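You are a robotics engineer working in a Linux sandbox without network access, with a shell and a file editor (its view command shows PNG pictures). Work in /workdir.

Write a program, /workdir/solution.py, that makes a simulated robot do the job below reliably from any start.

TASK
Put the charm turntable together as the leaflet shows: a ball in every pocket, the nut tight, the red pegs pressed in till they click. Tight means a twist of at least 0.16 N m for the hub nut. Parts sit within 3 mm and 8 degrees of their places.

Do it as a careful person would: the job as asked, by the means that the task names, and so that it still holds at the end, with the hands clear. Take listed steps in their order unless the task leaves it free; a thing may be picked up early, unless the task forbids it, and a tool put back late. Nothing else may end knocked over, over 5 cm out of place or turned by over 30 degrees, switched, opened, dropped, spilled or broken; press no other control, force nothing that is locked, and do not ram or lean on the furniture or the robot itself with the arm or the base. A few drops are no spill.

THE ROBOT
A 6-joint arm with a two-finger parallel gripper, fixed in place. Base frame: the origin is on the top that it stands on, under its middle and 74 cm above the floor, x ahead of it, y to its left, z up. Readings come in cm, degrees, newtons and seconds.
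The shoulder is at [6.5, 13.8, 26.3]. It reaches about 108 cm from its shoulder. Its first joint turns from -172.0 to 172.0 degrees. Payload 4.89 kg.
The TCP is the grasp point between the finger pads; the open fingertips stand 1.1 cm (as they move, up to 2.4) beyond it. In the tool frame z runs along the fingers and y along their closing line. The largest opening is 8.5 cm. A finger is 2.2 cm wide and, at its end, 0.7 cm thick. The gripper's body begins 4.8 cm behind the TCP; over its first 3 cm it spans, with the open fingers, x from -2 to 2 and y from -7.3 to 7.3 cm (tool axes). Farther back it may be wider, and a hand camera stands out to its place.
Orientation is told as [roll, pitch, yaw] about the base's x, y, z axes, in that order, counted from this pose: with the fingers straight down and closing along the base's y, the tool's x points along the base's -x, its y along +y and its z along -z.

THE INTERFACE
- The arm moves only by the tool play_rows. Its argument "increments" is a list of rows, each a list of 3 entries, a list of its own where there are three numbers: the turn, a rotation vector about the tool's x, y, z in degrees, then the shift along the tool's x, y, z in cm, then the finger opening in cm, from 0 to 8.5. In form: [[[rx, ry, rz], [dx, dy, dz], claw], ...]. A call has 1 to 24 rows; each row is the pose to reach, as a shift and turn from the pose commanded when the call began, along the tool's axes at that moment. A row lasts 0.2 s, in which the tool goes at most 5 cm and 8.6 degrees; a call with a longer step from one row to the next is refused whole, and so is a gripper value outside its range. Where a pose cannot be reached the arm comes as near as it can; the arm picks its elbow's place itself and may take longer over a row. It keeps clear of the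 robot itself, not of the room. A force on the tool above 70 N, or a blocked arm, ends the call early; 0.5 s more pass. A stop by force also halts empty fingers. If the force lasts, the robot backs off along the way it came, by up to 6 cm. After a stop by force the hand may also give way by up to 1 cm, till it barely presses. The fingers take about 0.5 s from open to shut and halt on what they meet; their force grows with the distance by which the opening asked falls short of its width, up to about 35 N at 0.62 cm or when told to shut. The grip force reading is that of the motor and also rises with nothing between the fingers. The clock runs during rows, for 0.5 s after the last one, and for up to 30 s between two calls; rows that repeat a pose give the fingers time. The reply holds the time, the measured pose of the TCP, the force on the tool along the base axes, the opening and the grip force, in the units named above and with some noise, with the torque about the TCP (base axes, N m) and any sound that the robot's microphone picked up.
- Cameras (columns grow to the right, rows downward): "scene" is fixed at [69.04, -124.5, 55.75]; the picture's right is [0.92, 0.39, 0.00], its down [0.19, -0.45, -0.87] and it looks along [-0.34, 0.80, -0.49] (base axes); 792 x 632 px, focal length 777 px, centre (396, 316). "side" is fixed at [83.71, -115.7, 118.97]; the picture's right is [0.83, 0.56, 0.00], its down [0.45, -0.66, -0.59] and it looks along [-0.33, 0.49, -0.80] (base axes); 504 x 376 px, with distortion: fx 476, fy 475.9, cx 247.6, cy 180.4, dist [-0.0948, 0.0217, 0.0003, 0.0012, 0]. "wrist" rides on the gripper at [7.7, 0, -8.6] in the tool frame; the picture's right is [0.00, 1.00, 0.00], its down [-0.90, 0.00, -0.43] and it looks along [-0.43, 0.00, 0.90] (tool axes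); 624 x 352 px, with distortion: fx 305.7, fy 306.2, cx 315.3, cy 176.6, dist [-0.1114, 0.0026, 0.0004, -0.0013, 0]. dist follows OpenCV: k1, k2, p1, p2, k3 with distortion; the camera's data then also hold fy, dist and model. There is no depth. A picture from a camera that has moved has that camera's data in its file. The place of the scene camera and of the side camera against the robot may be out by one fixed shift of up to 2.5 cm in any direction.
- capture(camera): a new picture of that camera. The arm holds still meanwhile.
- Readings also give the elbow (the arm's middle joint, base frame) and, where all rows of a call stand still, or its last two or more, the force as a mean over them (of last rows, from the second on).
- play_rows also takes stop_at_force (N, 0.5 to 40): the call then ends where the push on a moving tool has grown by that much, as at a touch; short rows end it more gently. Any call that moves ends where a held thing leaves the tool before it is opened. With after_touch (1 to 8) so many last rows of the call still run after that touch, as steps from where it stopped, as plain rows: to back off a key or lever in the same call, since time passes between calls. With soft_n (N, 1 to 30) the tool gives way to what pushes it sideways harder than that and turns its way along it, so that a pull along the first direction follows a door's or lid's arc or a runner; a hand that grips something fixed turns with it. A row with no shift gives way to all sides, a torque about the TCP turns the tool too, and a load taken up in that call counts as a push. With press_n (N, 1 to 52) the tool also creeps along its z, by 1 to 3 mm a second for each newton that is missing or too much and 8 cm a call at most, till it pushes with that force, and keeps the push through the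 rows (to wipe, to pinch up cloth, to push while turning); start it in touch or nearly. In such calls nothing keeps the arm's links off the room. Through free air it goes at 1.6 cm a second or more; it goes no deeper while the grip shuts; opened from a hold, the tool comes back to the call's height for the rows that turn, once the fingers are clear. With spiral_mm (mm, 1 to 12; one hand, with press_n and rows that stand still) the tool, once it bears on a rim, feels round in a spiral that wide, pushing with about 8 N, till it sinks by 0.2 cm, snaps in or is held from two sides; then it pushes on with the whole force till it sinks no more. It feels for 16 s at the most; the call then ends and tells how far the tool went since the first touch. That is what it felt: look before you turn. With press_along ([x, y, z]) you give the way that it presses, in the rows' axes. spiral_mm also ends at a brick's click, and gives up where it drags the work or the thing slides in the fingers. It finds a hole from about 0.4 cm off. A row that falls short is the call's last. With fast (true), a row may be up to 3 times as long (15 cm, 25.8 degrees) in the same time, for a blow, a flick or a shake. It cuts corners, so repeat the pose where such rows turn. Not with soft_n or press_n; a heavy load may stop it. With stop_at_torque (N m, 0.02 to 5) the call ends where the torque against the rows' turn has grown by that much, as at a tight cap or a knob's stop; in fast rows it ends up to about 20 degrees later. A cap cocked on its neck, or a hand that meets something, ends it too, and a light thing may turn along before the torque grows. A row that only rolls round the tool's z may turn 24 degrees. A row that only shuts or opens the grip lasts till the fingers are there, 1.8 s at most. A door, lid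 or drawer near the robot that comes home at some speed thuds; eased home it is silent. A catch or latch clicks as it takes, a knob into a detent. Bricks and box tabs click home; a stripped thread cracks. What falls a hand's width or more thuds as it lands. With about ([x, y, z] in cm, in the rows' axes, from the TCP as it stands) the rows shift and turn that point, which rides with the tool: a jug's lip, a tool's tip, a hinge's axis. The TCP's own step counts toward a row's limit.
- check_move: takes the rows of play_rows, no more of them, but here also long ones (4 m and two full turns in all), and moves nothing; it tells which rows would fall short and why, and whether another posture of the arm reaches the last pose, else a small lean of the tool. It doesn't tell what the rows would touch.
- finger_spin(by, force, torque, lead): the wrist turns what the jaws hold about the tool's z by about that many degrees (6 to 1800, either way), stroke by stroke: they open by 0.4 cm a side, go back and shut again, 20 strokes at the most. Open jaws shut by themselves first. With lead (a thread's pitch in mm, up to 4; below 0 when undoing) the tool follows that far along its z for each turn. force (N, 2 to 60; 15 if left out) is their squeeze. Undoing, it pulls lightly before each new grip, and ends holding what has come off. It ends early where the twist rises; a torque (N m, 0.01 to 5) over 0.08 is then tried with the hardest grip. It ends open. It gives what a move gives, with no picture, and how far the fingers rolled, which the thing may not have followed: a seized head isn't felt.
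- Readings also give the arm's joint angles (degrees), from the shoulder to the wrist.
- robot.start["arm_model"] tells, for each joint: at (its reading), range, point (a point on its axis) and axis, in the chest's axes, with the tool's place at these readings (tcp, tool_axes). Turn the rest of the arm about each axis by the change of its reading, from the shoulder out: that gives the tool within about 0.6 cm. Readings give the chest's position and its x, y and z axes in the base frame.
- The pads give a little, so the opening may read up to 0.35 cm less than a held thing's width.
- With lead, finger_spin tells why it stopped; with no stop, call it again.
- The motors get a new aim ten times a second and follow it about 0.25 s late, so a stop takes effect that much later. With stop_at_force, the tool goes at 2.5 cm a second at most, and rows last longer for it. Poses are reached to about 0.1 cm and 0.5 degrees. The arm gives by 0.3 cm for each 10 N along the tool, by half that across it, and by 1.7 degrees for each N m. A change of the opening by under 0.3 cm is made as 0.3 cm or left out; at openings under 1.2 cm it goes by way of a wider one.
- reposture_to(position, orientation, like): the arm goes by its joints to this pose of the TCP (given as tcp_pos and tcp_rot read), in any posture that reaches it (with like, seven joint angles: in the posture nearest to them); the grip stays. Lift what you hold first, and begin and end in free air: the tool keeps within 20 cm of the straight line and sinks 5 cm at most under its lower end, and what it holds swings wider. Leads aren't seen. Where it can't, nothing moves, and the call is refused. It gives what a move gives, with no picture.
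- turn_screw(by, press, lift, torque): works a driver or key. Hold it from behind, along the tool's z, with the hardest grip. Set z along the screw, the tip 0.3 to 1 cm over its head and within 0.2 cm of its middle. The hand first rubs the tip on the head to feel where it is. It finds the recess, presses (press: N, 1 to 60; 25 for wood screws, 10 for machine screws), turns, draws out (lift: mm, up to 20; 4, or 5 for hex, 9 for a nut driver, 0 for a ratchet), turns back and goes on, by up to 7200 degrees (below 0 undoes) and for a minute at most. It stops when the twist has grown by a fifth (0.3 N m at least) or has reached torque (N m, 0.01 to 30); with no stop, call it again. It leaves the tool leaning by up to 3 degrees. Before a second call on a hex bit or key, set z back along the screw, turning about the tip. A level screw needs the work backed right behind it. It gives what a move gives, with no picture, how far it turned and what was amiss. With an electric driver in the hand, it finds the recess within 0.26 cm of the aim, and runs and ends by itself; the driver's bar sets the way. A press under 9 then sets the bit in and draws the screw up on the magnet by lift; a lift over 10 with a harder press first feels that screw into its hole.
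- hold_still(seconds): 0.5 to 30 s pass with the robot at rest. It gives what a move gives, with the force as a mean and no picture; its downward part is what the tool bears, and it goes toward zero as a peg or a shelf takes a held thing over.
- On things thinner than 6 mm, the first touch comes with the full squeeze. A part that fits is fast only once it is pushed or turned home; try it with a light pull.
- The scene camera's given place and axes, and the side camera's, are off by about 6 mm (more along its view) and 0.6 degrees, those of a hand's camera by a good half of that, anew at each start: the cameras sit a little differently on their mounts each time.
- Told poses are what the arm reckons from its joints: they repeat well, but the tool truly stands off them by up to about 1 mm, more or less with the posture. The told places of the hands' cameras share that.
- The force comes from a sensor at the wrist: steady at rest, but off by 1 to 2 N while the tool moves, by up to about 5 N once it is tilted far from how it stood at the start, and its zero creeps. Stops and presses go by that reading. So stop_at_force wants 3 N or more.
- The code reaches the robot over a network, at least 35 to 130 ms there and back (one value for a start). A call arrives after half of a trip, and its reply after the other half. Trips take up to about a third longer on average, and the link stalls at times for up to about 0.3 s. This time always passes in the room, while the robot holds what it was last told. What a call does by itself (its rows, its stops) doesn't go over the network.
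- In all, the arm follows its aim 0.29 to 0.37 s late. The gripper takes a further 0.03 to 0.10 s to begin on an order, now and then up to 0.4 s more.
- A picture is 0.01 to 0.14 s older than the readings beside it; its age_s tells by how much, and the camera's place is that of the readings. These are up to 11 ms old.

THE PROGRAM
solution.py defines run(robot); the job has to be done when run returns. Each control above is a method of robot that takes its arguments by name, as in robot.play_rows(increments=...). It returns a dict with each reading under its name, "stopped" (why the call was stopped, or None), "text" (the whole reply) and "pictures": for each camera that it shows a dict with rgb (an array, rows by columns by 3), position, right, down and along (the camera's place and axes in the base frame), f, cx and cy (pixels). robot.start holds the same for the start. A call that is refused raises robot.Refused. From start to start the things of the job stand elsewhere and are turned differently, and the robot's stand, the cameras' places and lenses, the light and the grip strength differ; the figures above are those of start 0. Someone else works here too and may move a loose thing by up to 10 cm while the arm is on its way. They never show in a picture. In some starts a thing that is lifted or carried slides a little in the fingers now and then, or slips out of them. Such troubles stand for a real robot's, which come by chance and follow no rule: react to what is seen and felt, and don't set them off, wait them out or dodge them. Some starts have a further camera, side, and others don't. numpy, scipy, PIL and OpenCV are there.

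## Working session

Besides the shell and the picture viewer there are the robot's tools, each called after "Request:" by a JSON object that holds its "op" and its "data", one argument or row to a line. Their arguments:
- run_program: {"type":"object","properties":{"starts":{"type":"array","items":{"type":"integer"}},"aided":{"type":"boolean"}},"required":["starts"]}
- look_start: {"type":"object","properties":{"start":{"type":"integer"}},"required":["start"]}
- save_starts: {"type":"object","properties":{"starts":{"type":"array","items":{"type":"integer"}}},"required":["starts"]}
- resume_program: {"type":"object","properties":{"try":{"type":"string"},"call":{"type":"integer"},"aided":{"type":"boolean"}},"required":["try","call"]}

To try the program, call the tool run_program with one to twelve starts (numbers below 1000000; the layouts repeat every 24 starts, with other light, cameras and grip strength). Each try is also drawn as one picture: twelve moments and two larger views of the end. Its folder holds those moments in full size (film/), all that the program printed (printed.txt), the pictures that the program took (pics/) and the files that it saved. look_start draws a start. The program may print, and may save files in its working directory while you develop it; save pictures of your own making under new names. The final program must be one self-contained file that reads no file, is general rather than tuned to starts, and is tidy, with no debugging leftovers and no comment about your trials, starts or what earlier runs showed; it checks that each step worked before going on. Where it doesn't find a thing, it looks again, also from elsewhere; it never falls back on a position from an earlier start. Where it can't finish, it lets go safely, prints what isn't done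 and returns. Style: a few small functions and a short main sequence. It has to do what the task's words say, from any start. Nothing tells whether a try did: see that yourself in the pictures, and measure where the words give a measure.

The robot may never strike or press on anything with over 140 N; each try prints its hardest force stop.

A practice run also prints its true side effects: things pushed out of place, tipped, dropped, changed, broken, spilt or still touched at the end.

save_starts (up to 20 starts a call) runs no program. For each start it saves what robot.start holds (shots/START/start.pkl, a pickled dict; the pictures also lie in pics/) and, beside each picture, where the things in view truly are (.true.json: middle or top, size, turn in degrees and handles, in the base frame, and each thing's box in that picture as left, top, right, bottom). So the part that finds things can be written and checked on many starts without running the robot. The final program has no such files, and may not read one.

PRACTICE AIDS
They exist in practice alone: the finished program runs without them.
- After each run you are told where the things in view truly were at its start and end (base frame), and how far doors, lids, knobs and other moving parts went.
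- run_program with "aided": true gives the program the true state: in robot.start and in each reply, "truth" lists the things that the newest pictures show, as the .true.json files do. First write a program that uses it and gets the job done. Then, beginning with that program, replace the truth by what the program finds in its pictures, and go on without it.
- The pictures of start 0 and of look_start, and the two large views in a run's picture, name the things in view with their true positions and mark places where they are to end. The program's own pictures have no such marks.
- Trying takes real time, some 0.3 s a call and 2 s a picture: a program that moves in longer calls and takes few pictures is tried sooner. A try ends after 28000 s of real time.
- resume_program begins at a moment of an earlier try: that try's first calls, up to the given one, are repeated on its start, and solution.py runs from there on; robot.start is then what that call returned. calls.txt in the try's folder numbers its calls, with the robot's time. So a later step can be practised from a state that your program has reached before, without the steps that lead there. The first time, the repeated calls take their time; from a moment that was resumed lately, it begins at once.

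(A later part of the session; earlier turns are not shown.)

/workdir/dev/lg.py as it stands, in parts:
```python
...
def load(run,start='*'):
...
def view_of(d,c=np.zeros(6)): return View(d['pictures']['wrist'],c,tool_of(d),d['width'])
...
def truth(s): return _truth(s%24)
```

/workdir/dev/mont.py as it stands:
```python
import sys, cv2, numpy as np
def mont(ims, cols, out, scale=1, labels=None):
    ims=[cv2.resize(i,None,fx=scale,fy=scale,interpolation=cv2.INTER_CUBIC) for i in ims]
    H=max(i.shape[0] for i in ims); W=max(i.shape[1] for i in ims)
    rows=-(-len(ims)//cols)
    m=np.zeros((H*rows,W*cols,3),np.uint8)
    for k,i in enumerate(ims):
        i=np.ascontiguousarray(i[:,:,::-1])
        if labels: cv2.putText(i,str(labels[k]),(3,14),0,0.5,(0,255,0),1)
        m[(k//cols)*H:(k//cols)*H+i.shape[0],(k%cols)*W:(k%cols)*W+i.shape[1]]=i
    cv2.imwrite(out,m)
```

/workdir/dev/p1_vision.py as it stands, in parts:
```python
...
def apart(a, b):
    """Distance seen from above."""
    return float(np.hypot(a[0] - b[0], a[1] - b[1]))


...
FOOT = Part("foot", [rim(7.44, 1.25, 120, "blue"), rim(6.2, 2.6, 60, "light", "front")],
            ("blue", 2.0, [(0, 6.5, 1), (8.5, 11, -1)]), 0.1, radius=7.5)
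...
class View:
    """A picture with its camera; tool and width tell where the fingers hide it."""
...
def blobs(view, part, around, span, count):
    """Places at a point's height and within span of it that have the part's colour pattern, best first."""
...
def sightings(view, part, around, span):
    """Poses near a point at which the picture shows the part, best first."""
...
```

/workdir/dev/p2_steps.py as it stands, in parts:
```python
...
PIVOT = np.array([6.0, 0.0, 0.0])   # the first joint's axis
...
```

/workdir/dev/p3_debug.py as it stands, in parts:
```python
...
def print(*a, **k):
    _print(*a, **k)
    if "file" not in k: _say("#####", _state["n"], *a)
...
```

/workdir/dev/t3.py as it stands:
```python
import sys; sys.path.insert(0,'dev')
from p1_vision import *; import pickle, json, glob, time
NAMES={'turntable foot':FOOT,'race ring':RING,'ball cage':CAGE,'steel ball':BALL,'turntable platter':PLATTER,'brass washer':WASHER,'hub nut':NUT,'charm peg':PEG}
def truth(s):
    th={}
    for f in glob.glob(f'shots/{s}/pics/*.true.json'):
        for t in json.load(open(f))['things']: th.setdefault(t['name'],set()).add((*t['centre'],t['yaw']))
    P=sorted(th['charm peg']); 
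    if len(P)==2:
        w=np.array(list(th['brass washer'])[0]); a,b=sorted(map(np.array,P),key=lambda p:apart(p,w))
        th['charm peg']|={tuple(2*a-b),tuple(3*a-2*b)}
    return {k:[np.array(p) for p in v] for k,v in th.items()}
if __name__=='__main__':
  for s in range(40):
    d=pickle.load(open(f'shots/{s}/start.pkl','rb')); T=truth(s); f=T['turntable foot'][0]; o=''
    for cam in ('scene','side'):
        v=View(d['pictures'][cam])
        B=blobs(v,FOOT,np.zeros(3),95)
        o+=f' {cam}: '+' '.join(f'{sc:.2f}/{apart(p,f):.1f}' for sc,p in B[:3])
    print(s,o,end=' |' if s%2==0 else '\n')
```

```bash
cd /workdir && cat dev/p2_steps.py
```

```text
# ---------------------------------------------------------------- the arm

PIVOT = np.array([6.0, 0.0, 0.0])   # the first joint's axis
PLATE = ((-14, -21.6), (15.2, 13.5))  # corners of the robot's stand, which overhangs the bench
SIDESTEP = 13.4                     # the hand stands this far beside the plane of the arm
CARRY = 15.0                        # TCP height that clears the turntable
HIGH = 30.0                         # TCP height that clears the leaflet
HOVER = 4.0


def wrapped(degrees):
    return (degrees + 180) % 360 - 180


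def heading(pos):
    """The first joint's angle with the hand over a place."""
    return bearing(pos - PIVOT) - np.degrees(np.arcsin(min(SIDESTEP / apart(pos, PIVOT), 1)))


def lean_for(pos):
    """The least outward lean of the fingers with which the wrist reaches a place."""
    forward = np.sqrt(max(apart(pos, PIVOT) ** 2 - SIDESTEP ** 2, 0))
    for lean in sorted(range(-36, 37, 2), key=abs):
        sin, cos = np.sin(np.radians(lean)), np.cos(np.radians(lean))
        out, up = forward - 24.2 * sin - 10 * cos, pos[2] + 24.2 * cos - 10 * sin - 26.3
        if out > 17 and np.hypot(out, up) < 79.5:
            return lean
    raise Trouble("a place is out of reach")


def stance(pos, twist=0.0, lean=None):
    """A tool pose. At twist 0 the camera is on the side of the robot's base."""
    lean = lean_for(pos) if lean is None else lean
    return Pose(pos, turn(heading(pos) * UP) @ turn([0, -lean, 0]) @ turn(twist * UP) @ FINGERS_DOWN)


def unfold(pose):
    """A tool pose as reach, bearing, height, twist and swing, in which moves are straight."""
    attitude = pose.rot @ FINGERS_DOWN
    yaw = np.degrees(2 * np.arctan2(*Rotation.from_matrix(attitude).as_quat()[2:]))
    return np.array([apart(pose.pos, PIVOT), bearing(pose.pos - PIVOT), pose.pos[2],
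                     wrapped(yaw - heading(pose.pos)), *rotvec(turn(-yaw * UP) @ attitude)[:2]])


def fold(q):
    pos = PIVOT + q[0] * radial(q[1]) + q[2] * UP
    return Pose(pos, turn((heading(pos) + q[3]) * UP) @ turn([q[4], q[5], 0]) @ FINGERS_DOWN)


class Arm:
    """Moves in the base frame, from the measured pose, and minds what the fingers hold."""

    def __init__(self, robot):
        self.robot = robot
        self.correction = np.zeros(6)   # of the wrist camera's place
        self.load = None                # the part in the fingers
        self.hold = None                # its pose in the tool frame
        self.trail = []                 # the poses by which it was lifted
        self.note(robot.start)
        self.opening = min(self.width, 8.5)

    def note(self, reply):
        self.reply = reply
        attitude = Rotation.from_euler("xyz", reply["tcp_rot"], degrees=True).as_matrix()
        self.tool = Pose(np.array(reply["tcp_pos"], float), attitude @ FINGERS_DOWN)
        self.width = reply["width"]
        return reply

    @property
    def load_height(self):
        return (self.tool @ self.hold).pos[2]

    def play(self, poses, **options):
        steps = [self.tool.inverse() @ pose for pose in poses]
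        rows = [[rotvec(step.rot).tolist(), step.pos.tolist(), float(self.opening)] for step in steps]
        self.note(self.robot.play_rows(increments=rows, **options))
        if self.load and abs(self.width - self.load.width) > 0.4:
            part, self.load = self.load, None
            raise Trouble(f"the {part.name} is not in the fingers")
        return self.reply

    def move(self, goal, step=4.0, **options):
        """Go to a pose in rows of about step cm. Tells whether the way was free."""
        a, b = unfold(self.tool), unfold(goal)
        span = np.abs(b - a)
        length = np.linalg.norm([span[0], np.radians(span[1]) * max(a[0], b[0]), span[2]])
        angle = abs(heading(goal.pos) - heading(self.tool.pos) + b[3] - a[3]) + np.hypot(*span[4:])
        count = int(max(length / step, angle / min(7.0, 3 * step))) + 1
        poses = [fold(a + (b - a) * k / count) for k in range(1, count + 1)]
        for first in range(0, count, 22):
            rows = poses[first:first + 22]
            if self.play(rows + rows[-1:], **options)["stopped"]:
                return False
        return True

    def settle(self, goal):
        """Work off the last fractions of a millimetre."""
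        for _ in range(4):
            if apart(goal.pos, self.tool.pos) < 0.06 and np.linalg.norm(rotvec(goal.rot.T @ self.tool.rot)) < 0.7:
                return
            self.move(goal, 1.0)

    def travel(self, goal, height=CARRY):
        """Go to a pose by way of a safe height."""
        step = 2.5 if self.load else 4.0
        if apart(goal.pos, self.tool.pos) > 2.5 or abs(unfold(goal)[3] - unfold(self.tool)[3]) > 5:
            self.rise(height, step)
            if goal.pos[2] < height - 1:
                self.move(Pose(at_height(goal.pos, height), goal.rot), step)
        if not self.move(goal, step) or np.linalg.norm(self.tool.pos - goal.pos) > 2:
            raise Trouble("the arm did not get through")

    def rise(self, height, step=4.0):
        if self.tool.pos[2] < height - 0.5:
            self.move(Pose(at_height(self.tool.pos, height), self.tool.rot), step)

    def lower(self, depth, force=4.0, step=0.25):
        """Go straight down until something bears the tool. Tells whether something did."""
        return not self.move(self.tool.raised(-depth), step, stop_at_force=force)

    def feel_in(self, force, reach):
        """Feel round for a hole and push into it."""
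        self.play([self.tool] * 4, press_n=force, spiral_mm=reach, press_along=(-UP @ self.tool.rot).tolist())

    def grip(self, opening):
        self.opening = opening
        self.play([self.tool] * 3)

    def let_go(self, gap=1.3):
        self.move(self.tool.raised(0.1), 0.5)
        part, self.load = self.load, None
        self.grip(part.width + gap)
        self.rise(CARRY, 2.0)

    def look(self, pose=None):
        """A picture of the wrist camera, from a pose if one is given."""
        if pose:
            self.travel(pose)
        picture = self.robot.capture(camera="wrist")["pictures"]["wrist"]
        return View(picture, self.correction, self.tool, self.width)


# ---------------------------------------------------------------- finding things

def upright(pose, z):
    return Pose(at_height(pose.pos, z), turn(bearing(pose.rot[:, 0]) * UP))


def swing_to(axis, goal):
    """The least rotation that turns one unit vector into another."""
    across = np.cross(axis, goal)
    return turn(across * np.degrees(np.arccos(np.clip(axis @ goal, -1, 1))) / max(np.linalg.norm(across), 1e-9))


def crossing(views, points):
    """The point nearest to the lines of sight through the points."""
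    rays = [point - view.camera.pos for view, point in zip(views, points)]
    across = [np.eye(3) - np.outer(ray, ray) / (ray @ ray) for ray in rays]
    return np.linalg.solve(sum(across), sum(matrix @ point for matrix, point in zip(across, points)))


class Bench:
    """Knows where the turntable stands and finds the parts around it."""

    def __init__(self, arm):
        self.arm = arm
        self.axis = None
        self.overview = []   # pictures of the whole bench
        self.hints = {}      # for each part, places where it may lie

    def turntable_hints(self):
        if self.axis is not None:
            yield self.axis
        fixed = [View(picture) for name, picture in self.arm.robot.start["pictures"].items() if name != "wrist"]
        hits = sorted((hit for view in fixed for hit in blobs(view, FOOT, PIVOT, 90, 2)), key=lambda hit: -hit[0])
        yield from (pos for _, pos in hits if 30 < apart(pos, PIVOT) < 85)
        yield from (PIVOT + 55 * radial(angle) for angle in (0, -30, -60, -90, 30, 60, 90))

    def find_turntable(self):
        """Find it from high up by its uppermost disc. Returns that disc."""
        for hint in self.turntable_hints():
            self.arm.rise(HIGH)
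            view = self.arm.look(stance(at_height(hint, HIGH)))
            for disc in (PLATTER, CAGE, FOOT):
                for pose in sightings(view, disc, at_height(hint, disc.seat), 30):
                    if abs(pose.pos[2] - disc.seat) < 1.2:
                        self.axis = at_height(pose.pos, 0)
                        return disc
        raise Trouble("the turntable was not found")

    def measure_axis(self):
        """From two opposite sides, so that what is left of the camera's error cancels."""
        disc = self.find_turntable()
        views = [self.arm.look(stance(self.axis + (CARRY + disc.seat) * UP, twist)) for twist in (-90, 90)]
        guess = spun(views[0], disc, Pose(self.axis + disc.seat * UP))
        pose, share = fit(views, disc, guess, (1, 1, 0.3, 0.01, 0.01, 5), (14, 9, 5, 3, 2))
        if share < 0.4:
            raise Trouble("the turntable is not where it was")
        self.axis = at_height(pose.pos, 0)

    def calibrate(self):
        """Fit the wrist camera's place to views of the cage from several sides."""
        cage = self.find(CAGE)
        self.hints[CAGE] = [cage.pos]
        views = []
        for twist, x, y, z in ((90, 0, 0, 9), (90, 0, 0, 17), (0, 2, 4, 12), (0, -3, -4, 12), (-90, 0, 0, 17), (-90, 0, 0, 9)):
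            views.append(self.arm.look(stance(at_height(cage.pos, z) + turn(heading(cage.pos) * UP) @ [x, y, 0], twist)))
        correction = self.arm.correction.copy()
        _, share = fit(views, CAGE, upright(cage, 0), (1, 1, 0.01, 0.05, 0.05, 5), (14, 9, 5, 3, 2), correction=correction)
        if share < 0.8:
            raise Trouble("the camera could not be calibrated")
        self.arm.correction = correction
        for view in self.overview:
            view.correct(correction)

    def survey(self, spread):
        """Picture the bench from high up, out along one side of the foot and back along the other."""
        outward = radial(bearing(self.axis - PIVOT))
        self.overview, self.hints = [], {}
        for twist, side, reaches in ((0, spread, (36, 52, 68, 80)), (160, -spread, (80, 64, 48, 34))):
            for reach in reaches:
                place = PIVOT + reach * outward + side * np.cross(UP, outward)
                self.arm.rise(HIGH)
                self.arm.move(stance(at_height(place, HIGH), twist))
                self.overview.append(self.arm.look())

    def is_loose(self, part, pos):
        """Whether a part seen there is within reach and not one that is already fitted."""
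        fitted = part in (BALL, PEG) and apart(pos, self.axis) < 8
        return not fitted and 15 < apart(pos, PIVOT) < 103

    def surveyed(self, part, z):
        """Where the survey shows a part at a height. A small one has to be at the same place in two pictures."""
        seen = [pose.pos for view in self.overview for pose in sightings(view, part, self.axis + z * UP, 55)
                if self.is_loose(part, pose.pos)]
        groups = [[other for other in seen if apart(pos, other) < 1.0] for pos in seen]
        places = []
        for group in sorted(groups, key=len, reverse=True):
            place = np.mean(group, 0)
            if (len(group) > 1 or part in DISCS) and all(apart(place, other) > 1.5 for other in places):
                places.append(place)
        return places

    def nearest(self, view, part, place):
        """The sighting next to a place, at that height or any other where a part comes to lie."""
        for z in dict.fromkeys((round(place[2], 1), part.rest, 0.0, 3.0, 5.5, 8.0)):
            found = [pose for pose in sightings(view, part, at_height(place, z), 13) if self.is_loose(part, pose.pos)]
            if found:
                return min(found, key=lambda pose: apart(pose.pos, place))
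        return None

    def grasp_pose(self, part, pose):
        """The tool pose at which the fingers hold a part."""
        place = pose.pos
        lean = max((lean_for(at_height(place, z)) for z in (place[2] + 3, CARRY)), key=abs)
        twist = 0.0
        if apart(place, self.axis) < 16 and not lean and not part.handle:
            twist = np.clip(wrapped(bearing(self.axis - place) - heading(place)), -160, 160)
        rot = swing_to(UP, pose.rot[:, 2]) @ stance(place, twist, lean).rot
        pads = pose.place((part.grip + 0.5 + 1.1 * abs(np.sin(np.radians(lean)))) * UP)
        pads += part.handle * np.sign(rot[:, 1] @ (self.axis - place)) * rot[:, 1]
        return Pose(pads - (fingertip_reach(part.width) - 0.5) * rot[:, 2], rot)

    def measure(self, views, part, sighted):
        """A part's pose from its sightings in two views, or None if they do not agree."""
        middle = part.blob[1] * UP
        pose = Pose(crossing(views, [pose.pos + middle for pose in sighted]) - middle, sighted[-1].rot)
        if part.edges:
            pose, share = fit(views, part, pose, LOOSE if part in DISCS else LEVEL, (9, 5, 3, 2))
            if share < 0.45:
                return None
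        support = min((part.rest, 0.0), key=lambda z: abs(z - pose.pos[2]))
        if abs(support - pose.pos[2]) < 0.6 and pose.tilt < 2.5:
            eye = views[-1].camera.pos - middle
            return upright(Pose(eye + (pose.pos - eye) * (eye[2] - support) / (eye[2] - pose.pos[2]), pose.rot), support)
        return pose if 0 < pose.pos[2] < 10 else None

    def close_look(self, part, place):
        """Hover over a place until two views show the part right under the hand."""
        for _ in range(4):
            hover = self.grasp_pose(part, Pose(place)).raised(HOVER)
            above = Pose(at_height(hover.pos, max(CARRY, hover.pos[2])), hover.rot)
            aside = above.shifted(-6 * radial(bearing(hover.rot[:, 0])))
            views = [self.arm.look(pose) for pose in (aside, hover if apart(place, self.axis) > 9 else above)]
            sighted = [pose for view in views if (pose := self.nearest(view, part, place))]
            if not sighted:
                return None
            pose = self.measure(views, part, sighted) if len(sighted) == 2 else None
            if pose and apart(pose.pos, place) < 1.0:
                return pose
            place = (pose or sighted[-1]).pos
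        return None

    def find(self, part):
        """The pose of a loose part, with the hand over it."""
        for spread in (None, 6, 20, -20):
            if spread:
                self.survey(spread)
            if part not in self.hints:
                self.hints[part] = self.surveyed(part, part.rest) or self.surveyed(part, 0.0)
            while self.hints[part]:
                if pose := self.close_look(part, self.hints[part].pop(0)):
                    return pose
        raise Missing(f"the {part.name} was not found")

    def inspect(self, part):
        """A picture of the turntable, and the pose of a part at or near its seat or None."""
        height = CARRY + 5 * (part.seat > CAGE.seat)
        view = self.arm.look(stance(self.axis + height * UP + 2 * radial(heading(self.axis))))
        return view, next(iter(sightings(view, part, self.axis + part.seat * UP, 3)), None)

    def seated(self, part, pose):
        return (pose is not None and apart(pose.pos, self.axis) < 0.25
                and abs(pose.pos[2] - part.seat) < 0.35 and pose.tilt < (1.8 if part is RING else 6))

    def free_holes(self, disc):
        """The pockets of the cage or the sockets of the platter that are seen to be empty."""
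        view, pose = self.inspect(disc)
        if not self.seated(disc, pose):
            raise Trouble(f"the {disc.name} is not in its seat")
        pose, _ = fit([view], disc, upright(pose, disc.seat), LYING, (3, 2))
        return [hole for hole in pose.place(disc.holes) if not is_filled(view, disc, hole)]


# ---------------------------------------------------------------- handling

def way_out(part, place):
    """The shift that brings a part out from under the robot's stand."""
    away = at_height(place[:2] - np.clip(place[:2], *PLATE), 0)
    return radial(bearing(away)) * max(part.radius + 1 - np.linalg.norm(away), 0)


def take(arm, bench, part):
    """Find a loose part and lift it."""
    arm.rise(CARRY)
    arm.opening = part.width + 1.3
    pose = bench.find(part)
    goal = bench.grasp_pose(part, pose)
    arm.move(Pose(at_height(goal.pos, arm.tool.pos[2]), goal.rot))
    arm.move(goal, 0.5, stop_at_force=5)
    if arm.tool.pos[2] > goal.pos[2] + 0.25:
        raise Trouble(f"the fingers did not get down to the {part.name}")
    arm.load = part
    arm.grip(part.width - 1.0)
    arm.hold = arm.tool.inverse() @ pose
    arm.hold.pos[1] = np.sign(arm.hold.pos[1]) * part.handle
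    arm.trail = [arm.tool, arm.tool.raised(2)]
    if (shift := way_out(part, pose.pos)).any():
        arm.trail[1:] = [arm.tool.raised(3.5), arm.tool.raised(3.5).shifted(shift)]
    for waypoint in arm.trail[1:]:
        arm.move(waypoint, 0.5)


def put_back(arm):
    """Set the part in the fingers down where it was taken from."""
    arm.travel(arm.trail[-1])
    arm.move(arm.trail[1], 0.5)
    arm.lower(arm.tool.pos[2] - arm.trail[0].pos[2], 6)
    arm.let_go()


def measure_hold(arm):
    """See how the part sits in the fingers now, for it may have slid."""
    view, part = arm.look(), arm.load
    slack = (0.3, 0.1, 0.3, 3, 4, 3) if part in DISCS else (0.2, 0.01, 0.01, 0.01, 0.01, 0.01)
    pads = Pose(1.5 * UP)
    for pitch in (0, 6, -6, 12, -12):
        guess = arm.tool @ Pose(pads.pos, turn([0, pitch, 0])) @ pads.inverse() @ arm.hold
        pose, share = fit([view], part, guess, slack, (14, 9, 5, 3, 2) if part in DISCS else (9, 5, 3, 2), axes=arm.tool.rot)
        if share > (0.25 if part is PEG else 0.55):
            arm.hold = arm.tool.inverse() @ pose
            return
    raise Trouble(f"the {part.name} sits askew in the fingers")


def presenting(hold, place, twist):
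    """The tool pose that holds a part upright at a place."""
    rot = stance(place, twist, 0).rot
    rot = swing_to(rot @ hold.rot[:, 2], UP) @ rot
    return Pose(place - rot @ hold.pos, rot)


def bring(arm, place, twist=0.0):
    """Carry the part to a place and line it up there."""
    arm.travel(presenting(arm.hold, place, twist))
    measure_hold(arm)
    arm.settle(presenting(arm.hold, place, twist))


def slide_on(arm):
    """Lower the part along the spindle to its seat."""
    seat = arm.load.seat
    for _ in range(3):
        borne = arm.lower(arm.load_height - seat + 0.6)
        if not borne:
            break
        if arm.load_height < seat + 0.25:
            return
        arm.feel_in(8, 3)
    raise Trouble(f"the {arm.load.name} does not go on the spindle")


def tangential(place, axis):
    """The twist nearest to 0 at which the fingers close roughly along the circle about the axis."""
    twist = (bearing(place - axis) - heading(place) + 90) % 180 - 90
    return twist - np.clip(twist, -25, 25)


# ---------------------------------------------------------------- the steps
# Each one looks first and returns True if its work is done. Else it does a piece of that work.

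def get_ready(arm, bench, part):
    if not arm.correction.any():
        bench.find_turntable()
        bench.calibrate()
    bench.measure_axis()
    return True


def push_ring(arm, bench, ring):
    """Push the ring from outside until it drops over the foot's boss."""
    outward = radial(bearing(ring.pos - bench.axis))
    twist = (bearing(outward) - heading(bench.axis)) % 180 - 90
    start = stance(at_height(ring.pos, 2.75 + fingertip_reach(0)) + 7.0 * outward, twist)
    arm.opening = 0.0
    arm.travel(start.raised(2))
    arm.move(start, 0.3, stop_at_force=4)
    arm.move(Pose(at_height(bench.axis, start.pos[2]) + 6.2 * outward, start.rot), 0.15, stop_at_force=6)
    arm.move(arm.tool.shifted(0.5 * outward))


def fit_ring(arm, bench, part):
    """The ring is held by its wall, so it is laid down off centre, with room for the inner finger."""
    _, ring = bench.inspect(RING)
    if bench.seated(RING, ring):
        return True
    if ring and apart(ring.pos, bench.axis) < 2.5:
        push_ring(arm, bench, ring)
        return False
    take(arm, bench, RING)
    aside = presenting(arm.hold, bench.axis, 0).pos - bench.axis
    bring(arm, bench.axis + 1.4 * radial(bearing(aside)) + 10.3 * UP)
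    if not arm.lower(arm.load_height - 2.2) or arm.load_height > 3.6:
        raise Trouble("the race ring does not come to lie on the foot")
    arm.let_go(0.6)
    return False


def fit_on_spindle(arm, bench, part):
    if bench.seated(part, bench.inspect(part)[1]):
        return True
    take(arm, bench, part)
    bring(arm, bench.axis + 10.3 * UP)
    slide_on(arm)
    arm.let_go()
    return False


def fit_ball(arm, bench, part):
    pockets = bench.free_holes(CAGE)
    if not pockets:
        return True
    take(arm, bench, BALL)
    pocket = min(bench.free_holes(CAGE), key=lambda pocket: apart(pocket, pockets[0]))
    arm.travel(presenting(arm.hold, at_height(pocket, 4.6), tangential(pocket, bench.axis)))
    if not arm.lower(1.9, 3) or arm.load_height > 3.8:
        raise Trouble("the ball does not go into its pocket")
    arm.let_go(0.7)
    return False


def fit_nut(arm, bench, part):
    take(arm, bench, NUT)
    if not bench.seated(PLATTER, bench.inspect(PLATTER)[1]):
        raise Trouble("the platter is not in its seat")
    bring(arm, bench.axis + 10.0 * UP, 70)
    arm.lower(1.7)
    start = arm.tool
    arm.play([start @ Pose(np.zeros(3), turn(7.0 * k * UP)) for k in range(1, 22)], press_n=5)
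    arm.load = None
    for _ in range(4):
        reply = arm.note(arm.robot.finger_spin(by=1800, lead=1.25, torque=0.24))
        if "rose to the torque" in reply["text"]:
            break
    height = arm.load_height
    arm.opening = arm.width
    arm.rise(CARRY, 2.0)
    print("nut", height, bench.inspect(NUT)[1])
    return True


def fit_peg(arm, bench, part):
    sockets = bench.free_holes(PLATTER)
    if not sockets:
        return True
    take(arm, bench, PEG)
    socket = min(bench.free_holes(PLATTER), key=lambda socket: apart(socket, sockets[0]))
    bring(arm, at_height(socket, 6.3), tangential(socket, bench.axis))
    arm.lower(1.4, 4, 0.1)
    touch = arm.load_height
    for _ in range(10):
        arm.move(arm.tool.raised(-0.3), 0.1)
        if "snap" in arm.reply["text"] or arm.reply["contact_force"][2] > 46:
            break
    clicked = "snap" in arm.reply["text"]
    print("peg", round(touch, 2), round(arm.load_height, 2), clicked, arm.reply["contact_force"])
    arm.move(arm.tool.raised(0.03 * arm.reply["contact_force"][2]), 0.2)
    if not clicked:
        raise Trouble("the peg did not click")
    arm.let_go()
    return False


STEPS = [(get_ready, FOOT, 1), (fit_ring, RING, 3), (fit_on_spindle, CAGE, 1), (fit_ball, BALL, 8),
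         (fit_on_spindle, PLATTER, 1), (fit_on_spindle, WASHER, 1), (fit_nut, NUT, 1), (fit_peg, PEG, 4)]


def recover(arm, bench, part):
    """Free the hand, note where the part is likely to lie, and see whether the turntable has moved."""
    if arm.load:
        put_back(arm)
    if part in bench.hints:
        bench.hints[part].insert(0, at_height(arm.tool.pos, part.rest))
    arm.rise(CARRY, 2.0)
    if part is not FOOT:
        bench.measure_axis()


def complete(arm, bench, step, part, rounds):
    """Repeat a step until it is seen to be done. Tells whether it is."""
    troubled = False
    for _ in range(rounds + 7):
        try:
            if troubled:
                recover(arm, bench, part)
            troubled = False
            if step(arm, bench, part):
                return True
        except (Trouble, arm.robot.Refused) as trouble:
            print(f"{part.name}: {trouble}")
            troubled = True
            if isinstance(trouble, Missing):
                break
    return False


def run(robot):
    arm = Arm(robot)
    bench = Bench(arm)
    for k, (step, part, rounds) in enumerate(STEPS):
        if not complete(arm, bench, step, part, rounds):
            print("Not done:", ", ".join(part.name for _, part, _ in STEPS[max(k, 1):]))
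            break
    if arm.load:
        put_back(arm)
    arm.rise(HIGH)
```

```bash
cd /workdir && cat dev/p3_debug.py dev/build.sh dev/tr.sh dev/lg.py dev/ev.py; ls runs | tail -30
```

```text
# ================================================================ development logger (not part of the final program)
import pickle as _pickle, sys as _sys, traceback as _tb
_run, _fit, _LOG, _T = run, fit, [], open("trace.txt", "w")
_NAMES = {'foot': 'turntable foot', 'ball': 'steel ball', 'platter': 'turntable platter', 'washer': 'brass washer', 'peg': 'charm peg'}
_state = {"n": 0, "truth": [], "known": {}}
def _say(*a):
    print(*a, file=_T, flush=True)
def _where():
    return ">".join(f.name for f in _tb.extract_stack()[:-2] if f.name not in ("run", "complete", "call", "play", "<module>", "fit", "<lambda>", "<listcomp>", "<genexpr>") and "solution" in f.filename)
class _Spy:
    def __init__(s, robot):
        s._r = robot
    def __getattr__(s, name):
        thing = getattr(s._r, name)
        if name in ("start", "Refused"):
            return thing
        def call(**kw):
            r = thing(**kw); _state["n"] += 1
            opts = {k: v for k, v in kw.items() if k not in ("increments", "press_along")}
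            if name == "capture":
                _state["truth"] = r.get("truth") or []
                _LOG.append((f'{_state["n"]} {_where()}', {**_state.get("last", {}), **r}))
                _say(_state["n"], "PIC", len(_LOG) - 1, _where())
            elif name != "check_move":
                _state["last"] = r
                extra = [l[:170] for l in r["text"].split("\n") if l.split(":")[0] not in ("time", "tcp_pos", "tcp_rot", "contact_force", "wrist_torque", "width", "grip_force", "joint angles", "elbow", "chest position", "chest axes", "mean force", "truth") and not l.startswith("joints allow") and l.strip()]
                _say(_state["n"], _where(), len(kw.get("increments", [])), opts or "", "t", r["time"], r["tcp_pos"], r["tcp_rot"], "F", r["contact_force"], "T", r["wrist_torque"], "w", r["width"], r["grip_force"], extra or "")
            return r
        return call
def fit(views, part, guess, slack, *a, **k):
    pose, share = _fit(views, part, guess, slack, *a, **k)
    if _sys._getframe(1).f_code.co_name != "sightings":
        near = sorted((t for t in _state["truth"] if t["name"] == _NAMES.get(part.name, part.name)), key=lambda t: apart(t["centre"], pose.pos))[:1]
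        _say("     fit", _sys._getframe(1).f_code.co_name, part.name, pose.pos.round(2), f"tilt {pose.tilt:.1f} share {share:.2f} moved", (pose.pos - guess.pos).round(2),
             [("TRUE", t["centre"], t["foot_top_z"], t["tilt"]) for t in near], k["correction"].round(3) if k.get("correction") is not None else "")
    return pose, share
_print = print
def print(*a, **k):
    _print(*a, **k)
    if "file" not in k: _say("#####", _state["n"], *a)
def _spy_method(cls, name):
    inner = getattr(cls, name)
    def call(self, *a):
        r = inner(self, *a)
        part = next(x for x in a if isinstance(x, Part)); pose = r[1] if name == "inspect" else r
        if name == "free_holes":
            _say("     free", len(r))
        elif pose is None:
            _say("    ", name, part.name, None)
        else:
            near = sorted((t for t in _state["truth"] if t["name"] == _NAMES.get(part.name, part.name)), key=lambda t: apart(t["centre"], pose.pos))[:1]
            _say("    ", name, part.name, pose.pos.round(2), f"tilt {pose.tilt:.1f}", [("TRUE", t["centre"], t["foot_top_z"], t["tilt"]) for t in near])
        return r
    setattr(cls, name, call)
for _n in ("inspect", "measure", "free_holes"): _spy_method(Bench, _n)
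def run(robot):
    np.set_printoptions(suppress=True)
    try:
        _run(_Spy(robot))
    finally:
        for _, d in _LOG:
            for p in d["pictures"].values():
                p["rgb"] = cv2.imencode(".png", p["rgb"])[1]
        _pickle.dump(_LOG, open("log.pkl", "wb"))
#!/bin/bash
cd /workdir
if [ "$1" = final ]; then cat dev/p1_vision.py dev/p2_steps.py > solution.py; else cat dev/p1_vision.py dev/p2_steps.py dev/p3_debug.py > solution.py; fi
python3 -c "import ast;ast.parse(open('solution.py').read())" && wc -l solution.py
#!/bin/bash
# tr.sh RUN START PATTERN BEFORE AFTER [MAXMATCH]
grep -m ${6:-1} -B$4 -A$5 -E "$3" /workdir/runs/$(printf %03d $1)_start$2/trace.txt | sed -E 's/; the commanded pose[^"]*//; s/the force on the tool changed by as much as was asked/force/; s/find>close_look>/cl>/; s/travel>move/tm/; s/fit_on_spindle/fos/; s/stop_at_force/saf/; s/ T \[[^]]*\]//' | cut -c1-${W:-260}
import sys; sys.path.insert(0,'/workdir/dev')
import pickle, glob, types
exec(open('/workdir/dev/p1_vision.py').read()+open('/workdir/dev/p2_steps.py').read())
from mont import mont
import re
def load(run,start='*'):
    run=glob.glob(f'/workdir/runs/{int(run):03d}_start{start}')[0]
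    L=pickle.load(open(run+'/log.pkl','rb'))
    for t,d in L:
        for p in d['pictures'].values():
            if p['rgb'].ndim<3: p['rgb']=cv2.imdecode(p['rgb'],1)
    m=re.findall(r'fit calibrate.*\] \[(.*)\]',open(run+'/trace.txt').read())
    c=np.array(m[-1].split(),float) if m else np.zeros(6)
    return L,c
def tool_of(d): return Pose(np.array(d['tcp_pos']), Rotation.from_euler('xyz', d['tcp_rot'], degrees=True).as_matrix()@FINGERS_DOWN)
def view_of(d,c=np.zeros(6)): return View(d['pictures']['wrist'],c,tool_of(d),d['width'])
def true(d,name): return [t for t in d.get('truth') or [] if t['name']==name]
def crop(v,point,size,k):
    c=v.project(point); x0,y0=int(c[0])-size,int(c[1])-size
    im=cv2.copyMakeBorder(v.rgb.astype(np.uint8),400,400,400,400,0)[y0+400:y0+400+2*size,x0+400:x0+400+2*size]
    im=np.ascontiguousarray(cv2.resize(im,None,fx=k,fy=k,interpolation=cv2.INTER_CUBIC))
    return im,lambda p:tuple(np.round((p-[x0,y0]+0.5)*k-0.5).astype(int).tolist())
def overlay(v,part,pose,size=None,window=3,px=480,gain=1):
    c=pose.place(np.mean([e.points.mean(0) for e in part.edges],0) if part.edges else [0,0,0.8])
    if size is None:
        P=v.project(pose.place(np.vstack([e.points for e in part.edges]))); size=int(np.abs(P-v.project(c)).max()*1.3+8)
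    im,f=crop(v,c,size,max(1,int(px/(2*size))))
    im=np.clip(im*float(gain),0,255).astype(np.uint8)
    if part.edges:
        eye=pose.inverse().place(v.camera.pos)
        for e in part.edges:
            for p in v.project(pose.place(e.points[e.seen_from(eye)])): cv2.circle(im,f(p),1,(0,255,0),-1)
        for p in match_edges(v,part,pose,window)[1]: cv2.circle(im,f(p),1,(255,0,255),-1)
    else: cv2.circle(im,f(v.project(c)),2,(0,255,0),-1)
    return im

from t3 import truth as _truth
NM={'turntable foot':FOOT,'race ring':RING,'ball cage':CAGE,'steel ball':BALL,'turntable platter':PLATTER,'brass washer':WASHER,'hub nut':NUT,'charm peg':PEG}
def truth(s): return _truth(s%24)
exec(open('/workdir/dev/lg.py').read())
for rs in sys.argv[1].split(','):
    run,s=map(int,rs.split(':'))
    L,c=load(run,s); T=truth(s); V=[view_of(d,c) for t,d in L if 'survey' in t][:8]
    b=Bench(None); b.axis=at_height(T['turntable foot'][0],0); b.overview=V
    for name,part in list(NM.items())[1:]:
        if len(sys.argv)>2 and part.name not in sys.argv[2].split(','): continue
        for z in dict.fromkeys((part.rest,0.0)):
            P=b.surveyed(part,z) 
            print(s,part.name,z,'places',[round(min(apart(p,t) for t in T[name]),1) for p in P],[p[:2].round(0).tolist() for p in P if min(apart(p,t) for t in T[name])>1.3])
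014_start5
015_start0
015_start1
015_start11
015_start2
015_start4
015_start5
015_start6
015_start7
016_start0
016_start1
016_start11
016_start12
016_start14
016_start4
017_start0
017_start1
017_start11
017_start14
017_start2
017_start8
018_start2
019_start0
019_start14
019_start2
019_start35
020_start0
020_start14
020_start2
020_start35
```

View /workdir/start0/pics/000_scene.png

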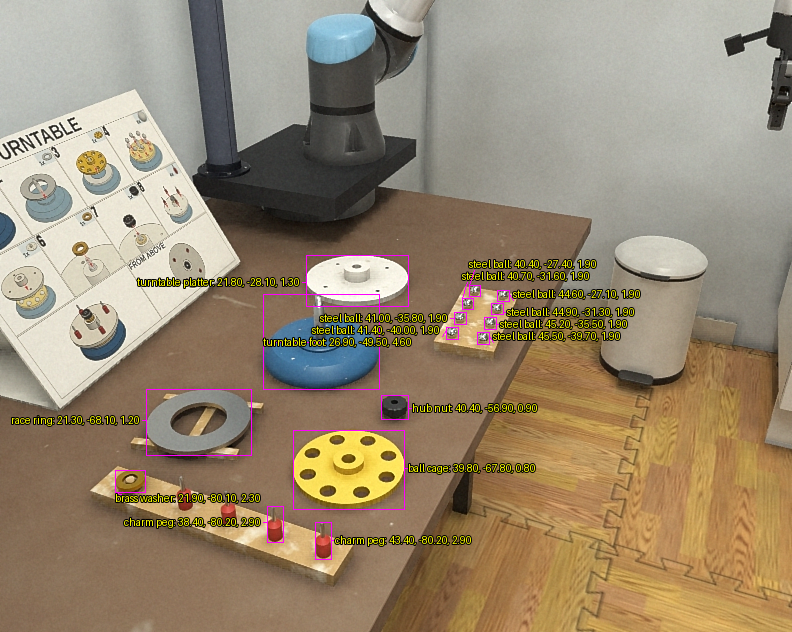

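```bash
cd /workdir && cat runs/020_start0/printed.txt | head -20; W=220 dev/tr.sh 20 0 "#####" 12 30
```

```text
ball cage: the ball cage is not in the fingers
ball cage: the arm did not get through
ball cage: the arm did not get through
ball cage: the arm did not get through
ball cage: the arm did not get through
ball cage: the arm did not get through
ball cage: the arm did not get through
ball cage: the arm did not get through
Not done: ball cage, ball, platter, washer, hub nut, peg
86 fos>take>cl>look>tm 8  t 131.5 [41.3, -73.96, 14.87] [-0.3, 0.0, -74.1] F [0.0, -0.9, 0.0] w 4.45 0.0 
87 PIC 27 fos>take>cl>look
88 fos>take>cl>look>tm 3  t 132.9 [39.54, -68.34, 15.04] [0.3, -0.1, -73.6] F [0.1, -0.8, -0.5] w 4.45 0.0 
89 fos>take>cl>look>tm 3  t 134.2 [39.6, -68.18, 7.2] [-0.3, 0.1, -74.1] F [-0.6, -1.0, 0.6] w 4.45 0.0 
90 PIC 28 fos>take>cl>look
     fit measure ball cage [ 39.84 -67.76   0.03] tilt 0.7 share 0.91 moved [ 0.01 -0.02 -0.05] [('TRUE', [39.8, -67.8, 0.8], [0.0, 1.5], 0)] 
     measure ball cage [ 39.85 -67.77   0.  ] tilt 0.0 [('TRUE', [39.8, -67.8, 0.8], [0.0, 1.5], 0)]
91 fos>take>move 2  t 135.7 [39.86, -67.83, 7.2] [0.2, 0.2, -73.6] F [-0.5, -0.9, 0.2] w 4.45 0.0 
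92 fos>take>move 9 {'saf': 5} t 138.2 [39.84, -67.78, 3.23] [0.2, 0.2, -73.6] F [-0.4, -0.2, 0.6] w 4.45 0.2 
93 fos>take>grip 3  t 139.7 [39.85, -67.78, 3.25] [-0.2, 0.1, -73.6] F [-0.5, -0.9, 0.2] w 2.96 34.0 
94 fos>take>move 6  t 141.6 [39.84, -67.75, 5.21] [-0.2, 0.1, -73.6] F [-1.0, -0.6, -0.7] w 2.96 34.3 
95 fos>bring>travel>rise>move 5  t 142.9 [39.83, -67.72, 14.3] [-0.2, -0.2, -73.6] F [-0.5, -0.8, -0.3] w 1.91 0.1 ['stopped in row 4: the held thing left the tool
##### 95 ball cage: the ball cage is not in the fingers
96 recover>rise>move 2  t 144.0 [39.82, -67.71, 15.03] [-0.2, -0.1, -73.6] F [-0.2, -1.4, -0.2] w 2.07 0.1 
97 recover>measure_axis>find_turntable>rise>move 5  t 145.7 [39.85, -67.72, 29.97] [-0.2, -0.1, -73.6] F [-0.1, -1.1, -0.9] w 2.07 0.0 
98 recover>measure_axis>find_turntable>look>tm 7  t 147.8 [26.89, -49.4, 29.94] [-0.2, 0.0, -81.4] F [0.4, -0.9, -0.7] w 2.07 0.1 
99 PIC 29 recover>measure_axis>find_turntable>look
100 recover>measure_axis>find_turntable>look>tm 2  t 149.4 [28.25, -51.47, 30.04] [0.3, 0.2, -80.9] F [0.0, -0.8, -0.5] w 2.07 0.1 
101 PIC 30 recover>measure_axis>find_turntable>look
102 recover>measure_axis>find_turntable>look>tm 2  t 150.9 [26.38, -49.83, 29.94] [-0.1, -0.5, -81.9] F [0.1, -1.6, -0.4] w 2.07 0.2 
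103 PIC 31 recover>measure_axis>find_turntable>look
104 recover>measure_axis>find_turntable>look>tm 23  t 156.7 [47.82, 18.96, 30.28] [0.1, -0.3, 7.6] F [0.6, -1.4, -0.4] w 2.07 0.1 
105 recover>measure_axis>find_turntable>look>tm 23  t 160.4 [10.63, 40.85, 29.96] [-0.5, -0.1, 64.4] F [0.1, -0.7, -0.2] w 2.07 0.1 ['the upper arm leant on something, up to 48 N', 'hardest press of base, trunk or arm so
##### 105 ball cage: the arm did not get through
106 recover>measure_axis>find_turntable>look>tm 23  t 165.7 [54.36, -7.25, 29.8] [0.1, 0.1, -24.5] F [0.0, -0.4, 0.2] w 2.07 0.0 ['the upper arm leant on something, up to 32 N', 'hardest press of base, trunk or arm so fa
107 recover>measure_axis>find_turntable>look>tm 15  t 169.4 [26.94, -49.48, 30.24] [0.0, -0.1, -81.4] F [-0.1, -0.6, 0.3] w 2.07 0.0 ['hardest press of base, trunk or arm so far: 47 N', 'stops so far: 1']
108 PIC 32 recover>measure_axis>find_turntable>look
109 recover>measure_axis>find_turntable>look>tm 2  t 171.1 [28.32, -51.43, 30.01] [-0.1, -0.1, -80.7] F [-0.5, -0.3, -0.3] w 2.07 0.1 ['hardest press of base, trunk or arm so far: 47 N', 'stops so far: 1']
110 PIC 33 recover>measure_axis>find_turntable>look
111 recover>measure_axis>find_turntable>look>tm 2  t 172.6 [26.39, -49.72, 30.01] [0.0, -0.2, -81.7] F [0.5, -1.1, 0.4] w 2.07 0.1 ['hardest press of base, trunk or arm so far: 47 N', 'stops so far: 1']
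112 PIC 34 recover>measure_axis>find_turntable>look
113 recover>measure_axis>find_turntable>look>tm 23  t 178.4 [48.15, 18.82, 30.2] [0.3, 0.2, 7.3] F [-0.1, -1.3, 0.4] w 2.07 0.0 ['hardest press of base, trunk or arm so far: 47 N', 'stops so far: 1']
114 recover>measure_axis>find_turntable>look>tm 23  t 182.1 [11.11, 40.61, 29.68] [-0.7, -0.1, 63.8] F [0.2, -0.2, 0.1] w 2.07 0.1 ['the upper arm leant on something, up to 31 N', 'hardest press of base, trunk or arm so 
##### 114 ball cage: the arm did not get through
115 recover>measure_axis>find_turntable>look>tm 23  t 187.5 [54.23, -7.38, 29.73] [-0.1, 0.0, -24.6] F [0.2, -0.5, -0.3] w 2.07 0.2 ['the upper arm leant on something, up to 18 N', 'hardest press of base, trunk or arm so
116 recover>measure_axis>find_turntable>look>tm 15  t 191.4 [26.83, -49.39, 30.15] [-0.3, 0.0, -81.8] F [-0.1, -0.5, -0.3] w 2.07 0.0 ['hardest press of base, trunk or arm so far: 47 N', 'stops so far: 2']
117 PIC 35 recover>measure_axis>find_turntable>look
118 recover>measure_axis>find_turntable>look>tm 2  t 193.0 [28.3, -51.47, 29.93] [0.3, 0.1, -80.1] F [-0.2, 0.1, 0.5] w 2.07 0.1 ['hardest press of base, trunk or arm so far: 47 N', 'stops so far: 2']
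119 PIC 36 recover>measure_axis>find_turntable>look
120 recover>measure_axis>find_turntable>look>tm 2  t 194.5 [26.37, -49.69, 30.0] [-0.3, -0.1, -82.3] F [-0.4, -1.0, -0.2] w 2.07 0.1 ['hardest press of base, trunk or arm so far: 47 N', 'stops so far: 2']
121 PIC 37 recover>measure_axis>find_turntable>look
122 recover>measure_axis>find_turntable>look>tm 23  t 200.3 [47.91, 18.89, 30.04] [-0.2, -0.1, 7.4] F [-0.7, -0.7, 0.0] w 2.07 0.1 ['hardest press of base, trunk or arm so far: 47 N', 'stops so far: 2']
123 recover>measure_axis>find_turntable>look>tm 23  t 204.1 [9.86, 40.71, 29.76] [-0.6, 0.0, 65.2] F [-0.1, -1.0, 0.2] w 2.07 0.0 ['the upper arm leant on something, up to 57 N', 'hardest press of base, trunk or arm so f
```

```bash
cd /workdir && cat runs/020_start2/printed.txt | head -20; W=250 dev/tr.sh 20 2 "##### .*platter" 5 1 3
```

```text
platter: the platter is not in the fingers
platter: the platter is not in the fingers
nut 7.738247190806401 Pose(pos=array([ 22.47535466, -45.37532483,   7.79960502]), rot=array([[ 0.99999999, -0.00009558, -0.00003398],
       [ 0.00009558,  0.99999998, -0.0001709 ],
       [ 0.000034  ,  0.0001709 ,  0.99999998]]))
peg: the arm did not get through
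peg: the arm did not get through
peg: the arm did not get through
peg: the arm did not get through
peg: the arm did not get through
peg: a place is out of reach
peg 5.41 4.83 True [0.9, 2.9, 10.2]
peg: the arm did not get through
peg: the arm did not get through
peg: the arm did not get through
peg: the arm did not get through
Not done: peg
     measure platter [ 14.14 -26.99   0.  ] tilt 0.0 [('TRUE', [14.2, -27.0, 1.3], [0.0, 2.6], 0)]
275 fos>take>move 2  t 410.9 [14.1, -27.13, 7.53] [-0.1, 6.2, -101.5] F [0.2, 1.1, -0.4] w 5.15 0.2 
276 fos>take>move 10 {'saf': 5} t 413.6 [14.1, -27.2, 3.34] [0.2, 5.8, -101.5] F [0.4, 0.4, 0.4] w 5.15 0.1 
277 fos>take>grip 3  t 415.1 [14.11, -27.18, 3.33] [0.1, 5.9, -101.5] F [0.8, 1.4, -0.4] w 3.89 31.7 
278 fos>take>move 9  t 417.1 [14.09, -27.19, 6.59] [0.2, 5.8, -101.5] F [0.3, 0.2, -1.0] w 2.84 0.1 ['stopped in row 8: the held thing left the tool
##### 278 platter: the platter is not in the fingers
279 recover>rise>move 6  t 419.0 [14.12, -27.12, 14.97] [0.2, 5.8, -101.5] F [0.2, 0.3, -0.8] w 2.84 0.0 
--
     measure platter [ 14.15 -26.97   0.  ] tilt 0.0 [('TRUE', [14.2, -27.0, 1.3], [0.0, 2.6], 0)]
295 fos>take>move 2  t 443.4 [14.16, -27.21, 7.36] [0.1, 5.6, -101.3] F [-0.3, 0.2, -0.8] w 5.15 0.0 
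296 fos>take>move 9 {'saf': 5} t 445.9 [14.07, -27.09, 3.39] [0.1, 5.7, -101.8] F [0.5, -0.1, 0.4] w 5.15 0.1 
297 fos>take>grip 3  t 447.4 [14.06, -27.13, 3.36] [-0.1, 6.0, -101.9] F [1.1, -0.3, 0.7] w 3.85 29.6 
298 fos>take>move 8  t 449.9 [14.08, -27.08, 6.9] [-0.1, 6.0, -101.9] F [0.2, 0.2, -1.2] w 2.84 0.0 ['stopped in row 8: the held thing left the tool
##### 298 platter: the platter is not in the fingers
299 recover>rise>move 6  t 451.8 [14.09, -27.03, 15.03] [-0.1, 6.0, -101.9] F [0.0, 0.2, -1.0] w 2.84 0.2 
```

```bash
cd /workdir && cat > dev/t_foot.py <<'E'
exec(open('/workdir/dev/lg.py').read())
import pickle
Z={'disc':[(0,6.5,1),(8.5,11,-1)],'mix':[(0,5.8,0.3),(5.8,7.2,0.7),(8.5,11,-1)],'ann':[(5.8,7.2,1),(8.5,11,-1)]}
L,c=load(20,0)
FOOT.contrast=0.02
for nm,z in Z.items():
    FOOT.blob=("blue",2.0,z)
    print(nm)
    for k in (0,29,30,31):
        v=view_of(L[k][1],c)
        print('  ',k,[(round(float(s),2),p[:2].round(1).tolist()) for s,p in blobs(v,FOOT,np.array([27.,-49,0]),30,3)],[ (p.pos.round(2).tolist()) for p in sightings(v,FOOT,np.array([27.,-49,0]),30)])
    good=[];bad=[]
    for s in range(0,40):
        st=pickle.load(open(f'/workdir/shots/{s}/start.pkl','rb')); T=truth(s)['turntable foot'][0]
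        for n,p in st['pictures'].items():
            if n=='wrist':continue
            H=blobs(View(p),FOOT,PIVOT,90,4)
            g=[sc for sc,q in H if apart(q,T)<6]; b=[sc for sc,q in H if apart(q,T)>=6 and 30<apart(q,PIVOT)<85]
            good.append(round(float(max(g,default=0)),2)); bad.append(round(float(max(b,default=0)),2))
    print('  good',sorted(good)[:12]); print('  bad',sorted(bad)[-12:]); print('  inverted',sum(b>g for g,b in zip(good,bad)))
E
python3 dev/t_foot.py
```

```text
disc
   0 [(0.19, [26.9, -49.2])] [[26.9, -49.46, -0.35]]
   29 [(0.07, [26.5, -48.2])] [[26.9, -49.47, -0.33]]
   30 [(0.07, [26.8, -48.4])] [[26.87, -49.45, -0.35]]
   31 [(0.07, [26.5, -48.2])] [[26.9, -49.47, -0.39]]
  good [0.15, 0.18, 0.2, 0.21, 0.21, 0.21, 0.22, 0.22, 0.23, 0.23, 0.23, 0.24]
  bad [0.13, 0.13, 0.14, 0.16, 0.16, 0.16, 0.16, 0.17, 0.17, 0.17, 0.18, 0.21]
  inverted 0
mix
   0 [(0.21, [27.1, -49.4])] [[26.9, -49.46, -0.35]]
   29 [(0.12, [26.9, -49.3])] [[26.9, -49.47, -0.32]]
   30 [(0.13, [26.9, -49.3])] [[26.87, -49.45, -0.35]]
   31 [(0.12, [26.9, -49.3])] [[26.9, -49.47, -0.38]]
  good [0.17, 0.19, 0.19, 0.2, 0.21, 0.21, 0.21, 0.21, 0.22, 0.23, 0.23, 0.23]
  bad [0.11, 0.11, 0.11, 0.11, 0.12, 0.14, 0.15, 0.15, 0.15, 0.15, 0.15, 0.15]
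  inverted 0
ann
   0 [(0.23, [27.0, -49.3]), (0.02, [8.8, -59.8])] [[26.9, -49.46, -0.35]]
   29 [(0.15, [26.9, -49.3]), (0.04, [18.2, -40.5]), (0.02, [8.8, -59.9])] [[26.9, -49.47, -0.32]]
   30 [(0.17, [26.9, -49.3]), (0.03, [36.2, -40.5]), (0.02, [8.8, -59.8])] [[26.87, -49.45, -0.35]]
   31 [(0.15, [26.9, -49.3]), (0.03, [17.3, -41.4]), (0.02, [8.8, -59.8])] [[26.9, -49.47, -0.38]]
  good [0.17, 0.19, 0.2, 0.21, 0.21, 0.21, 0.22, 0.22, 0.22, 0.22, 0.23, 0.23]
  bad [0.11, 0.11, 0.12, 0.12, 0.12, 0.12, 0.12, 0.14, 0.14, 0.15, 0.15, 0.16]
  inverted 0
```

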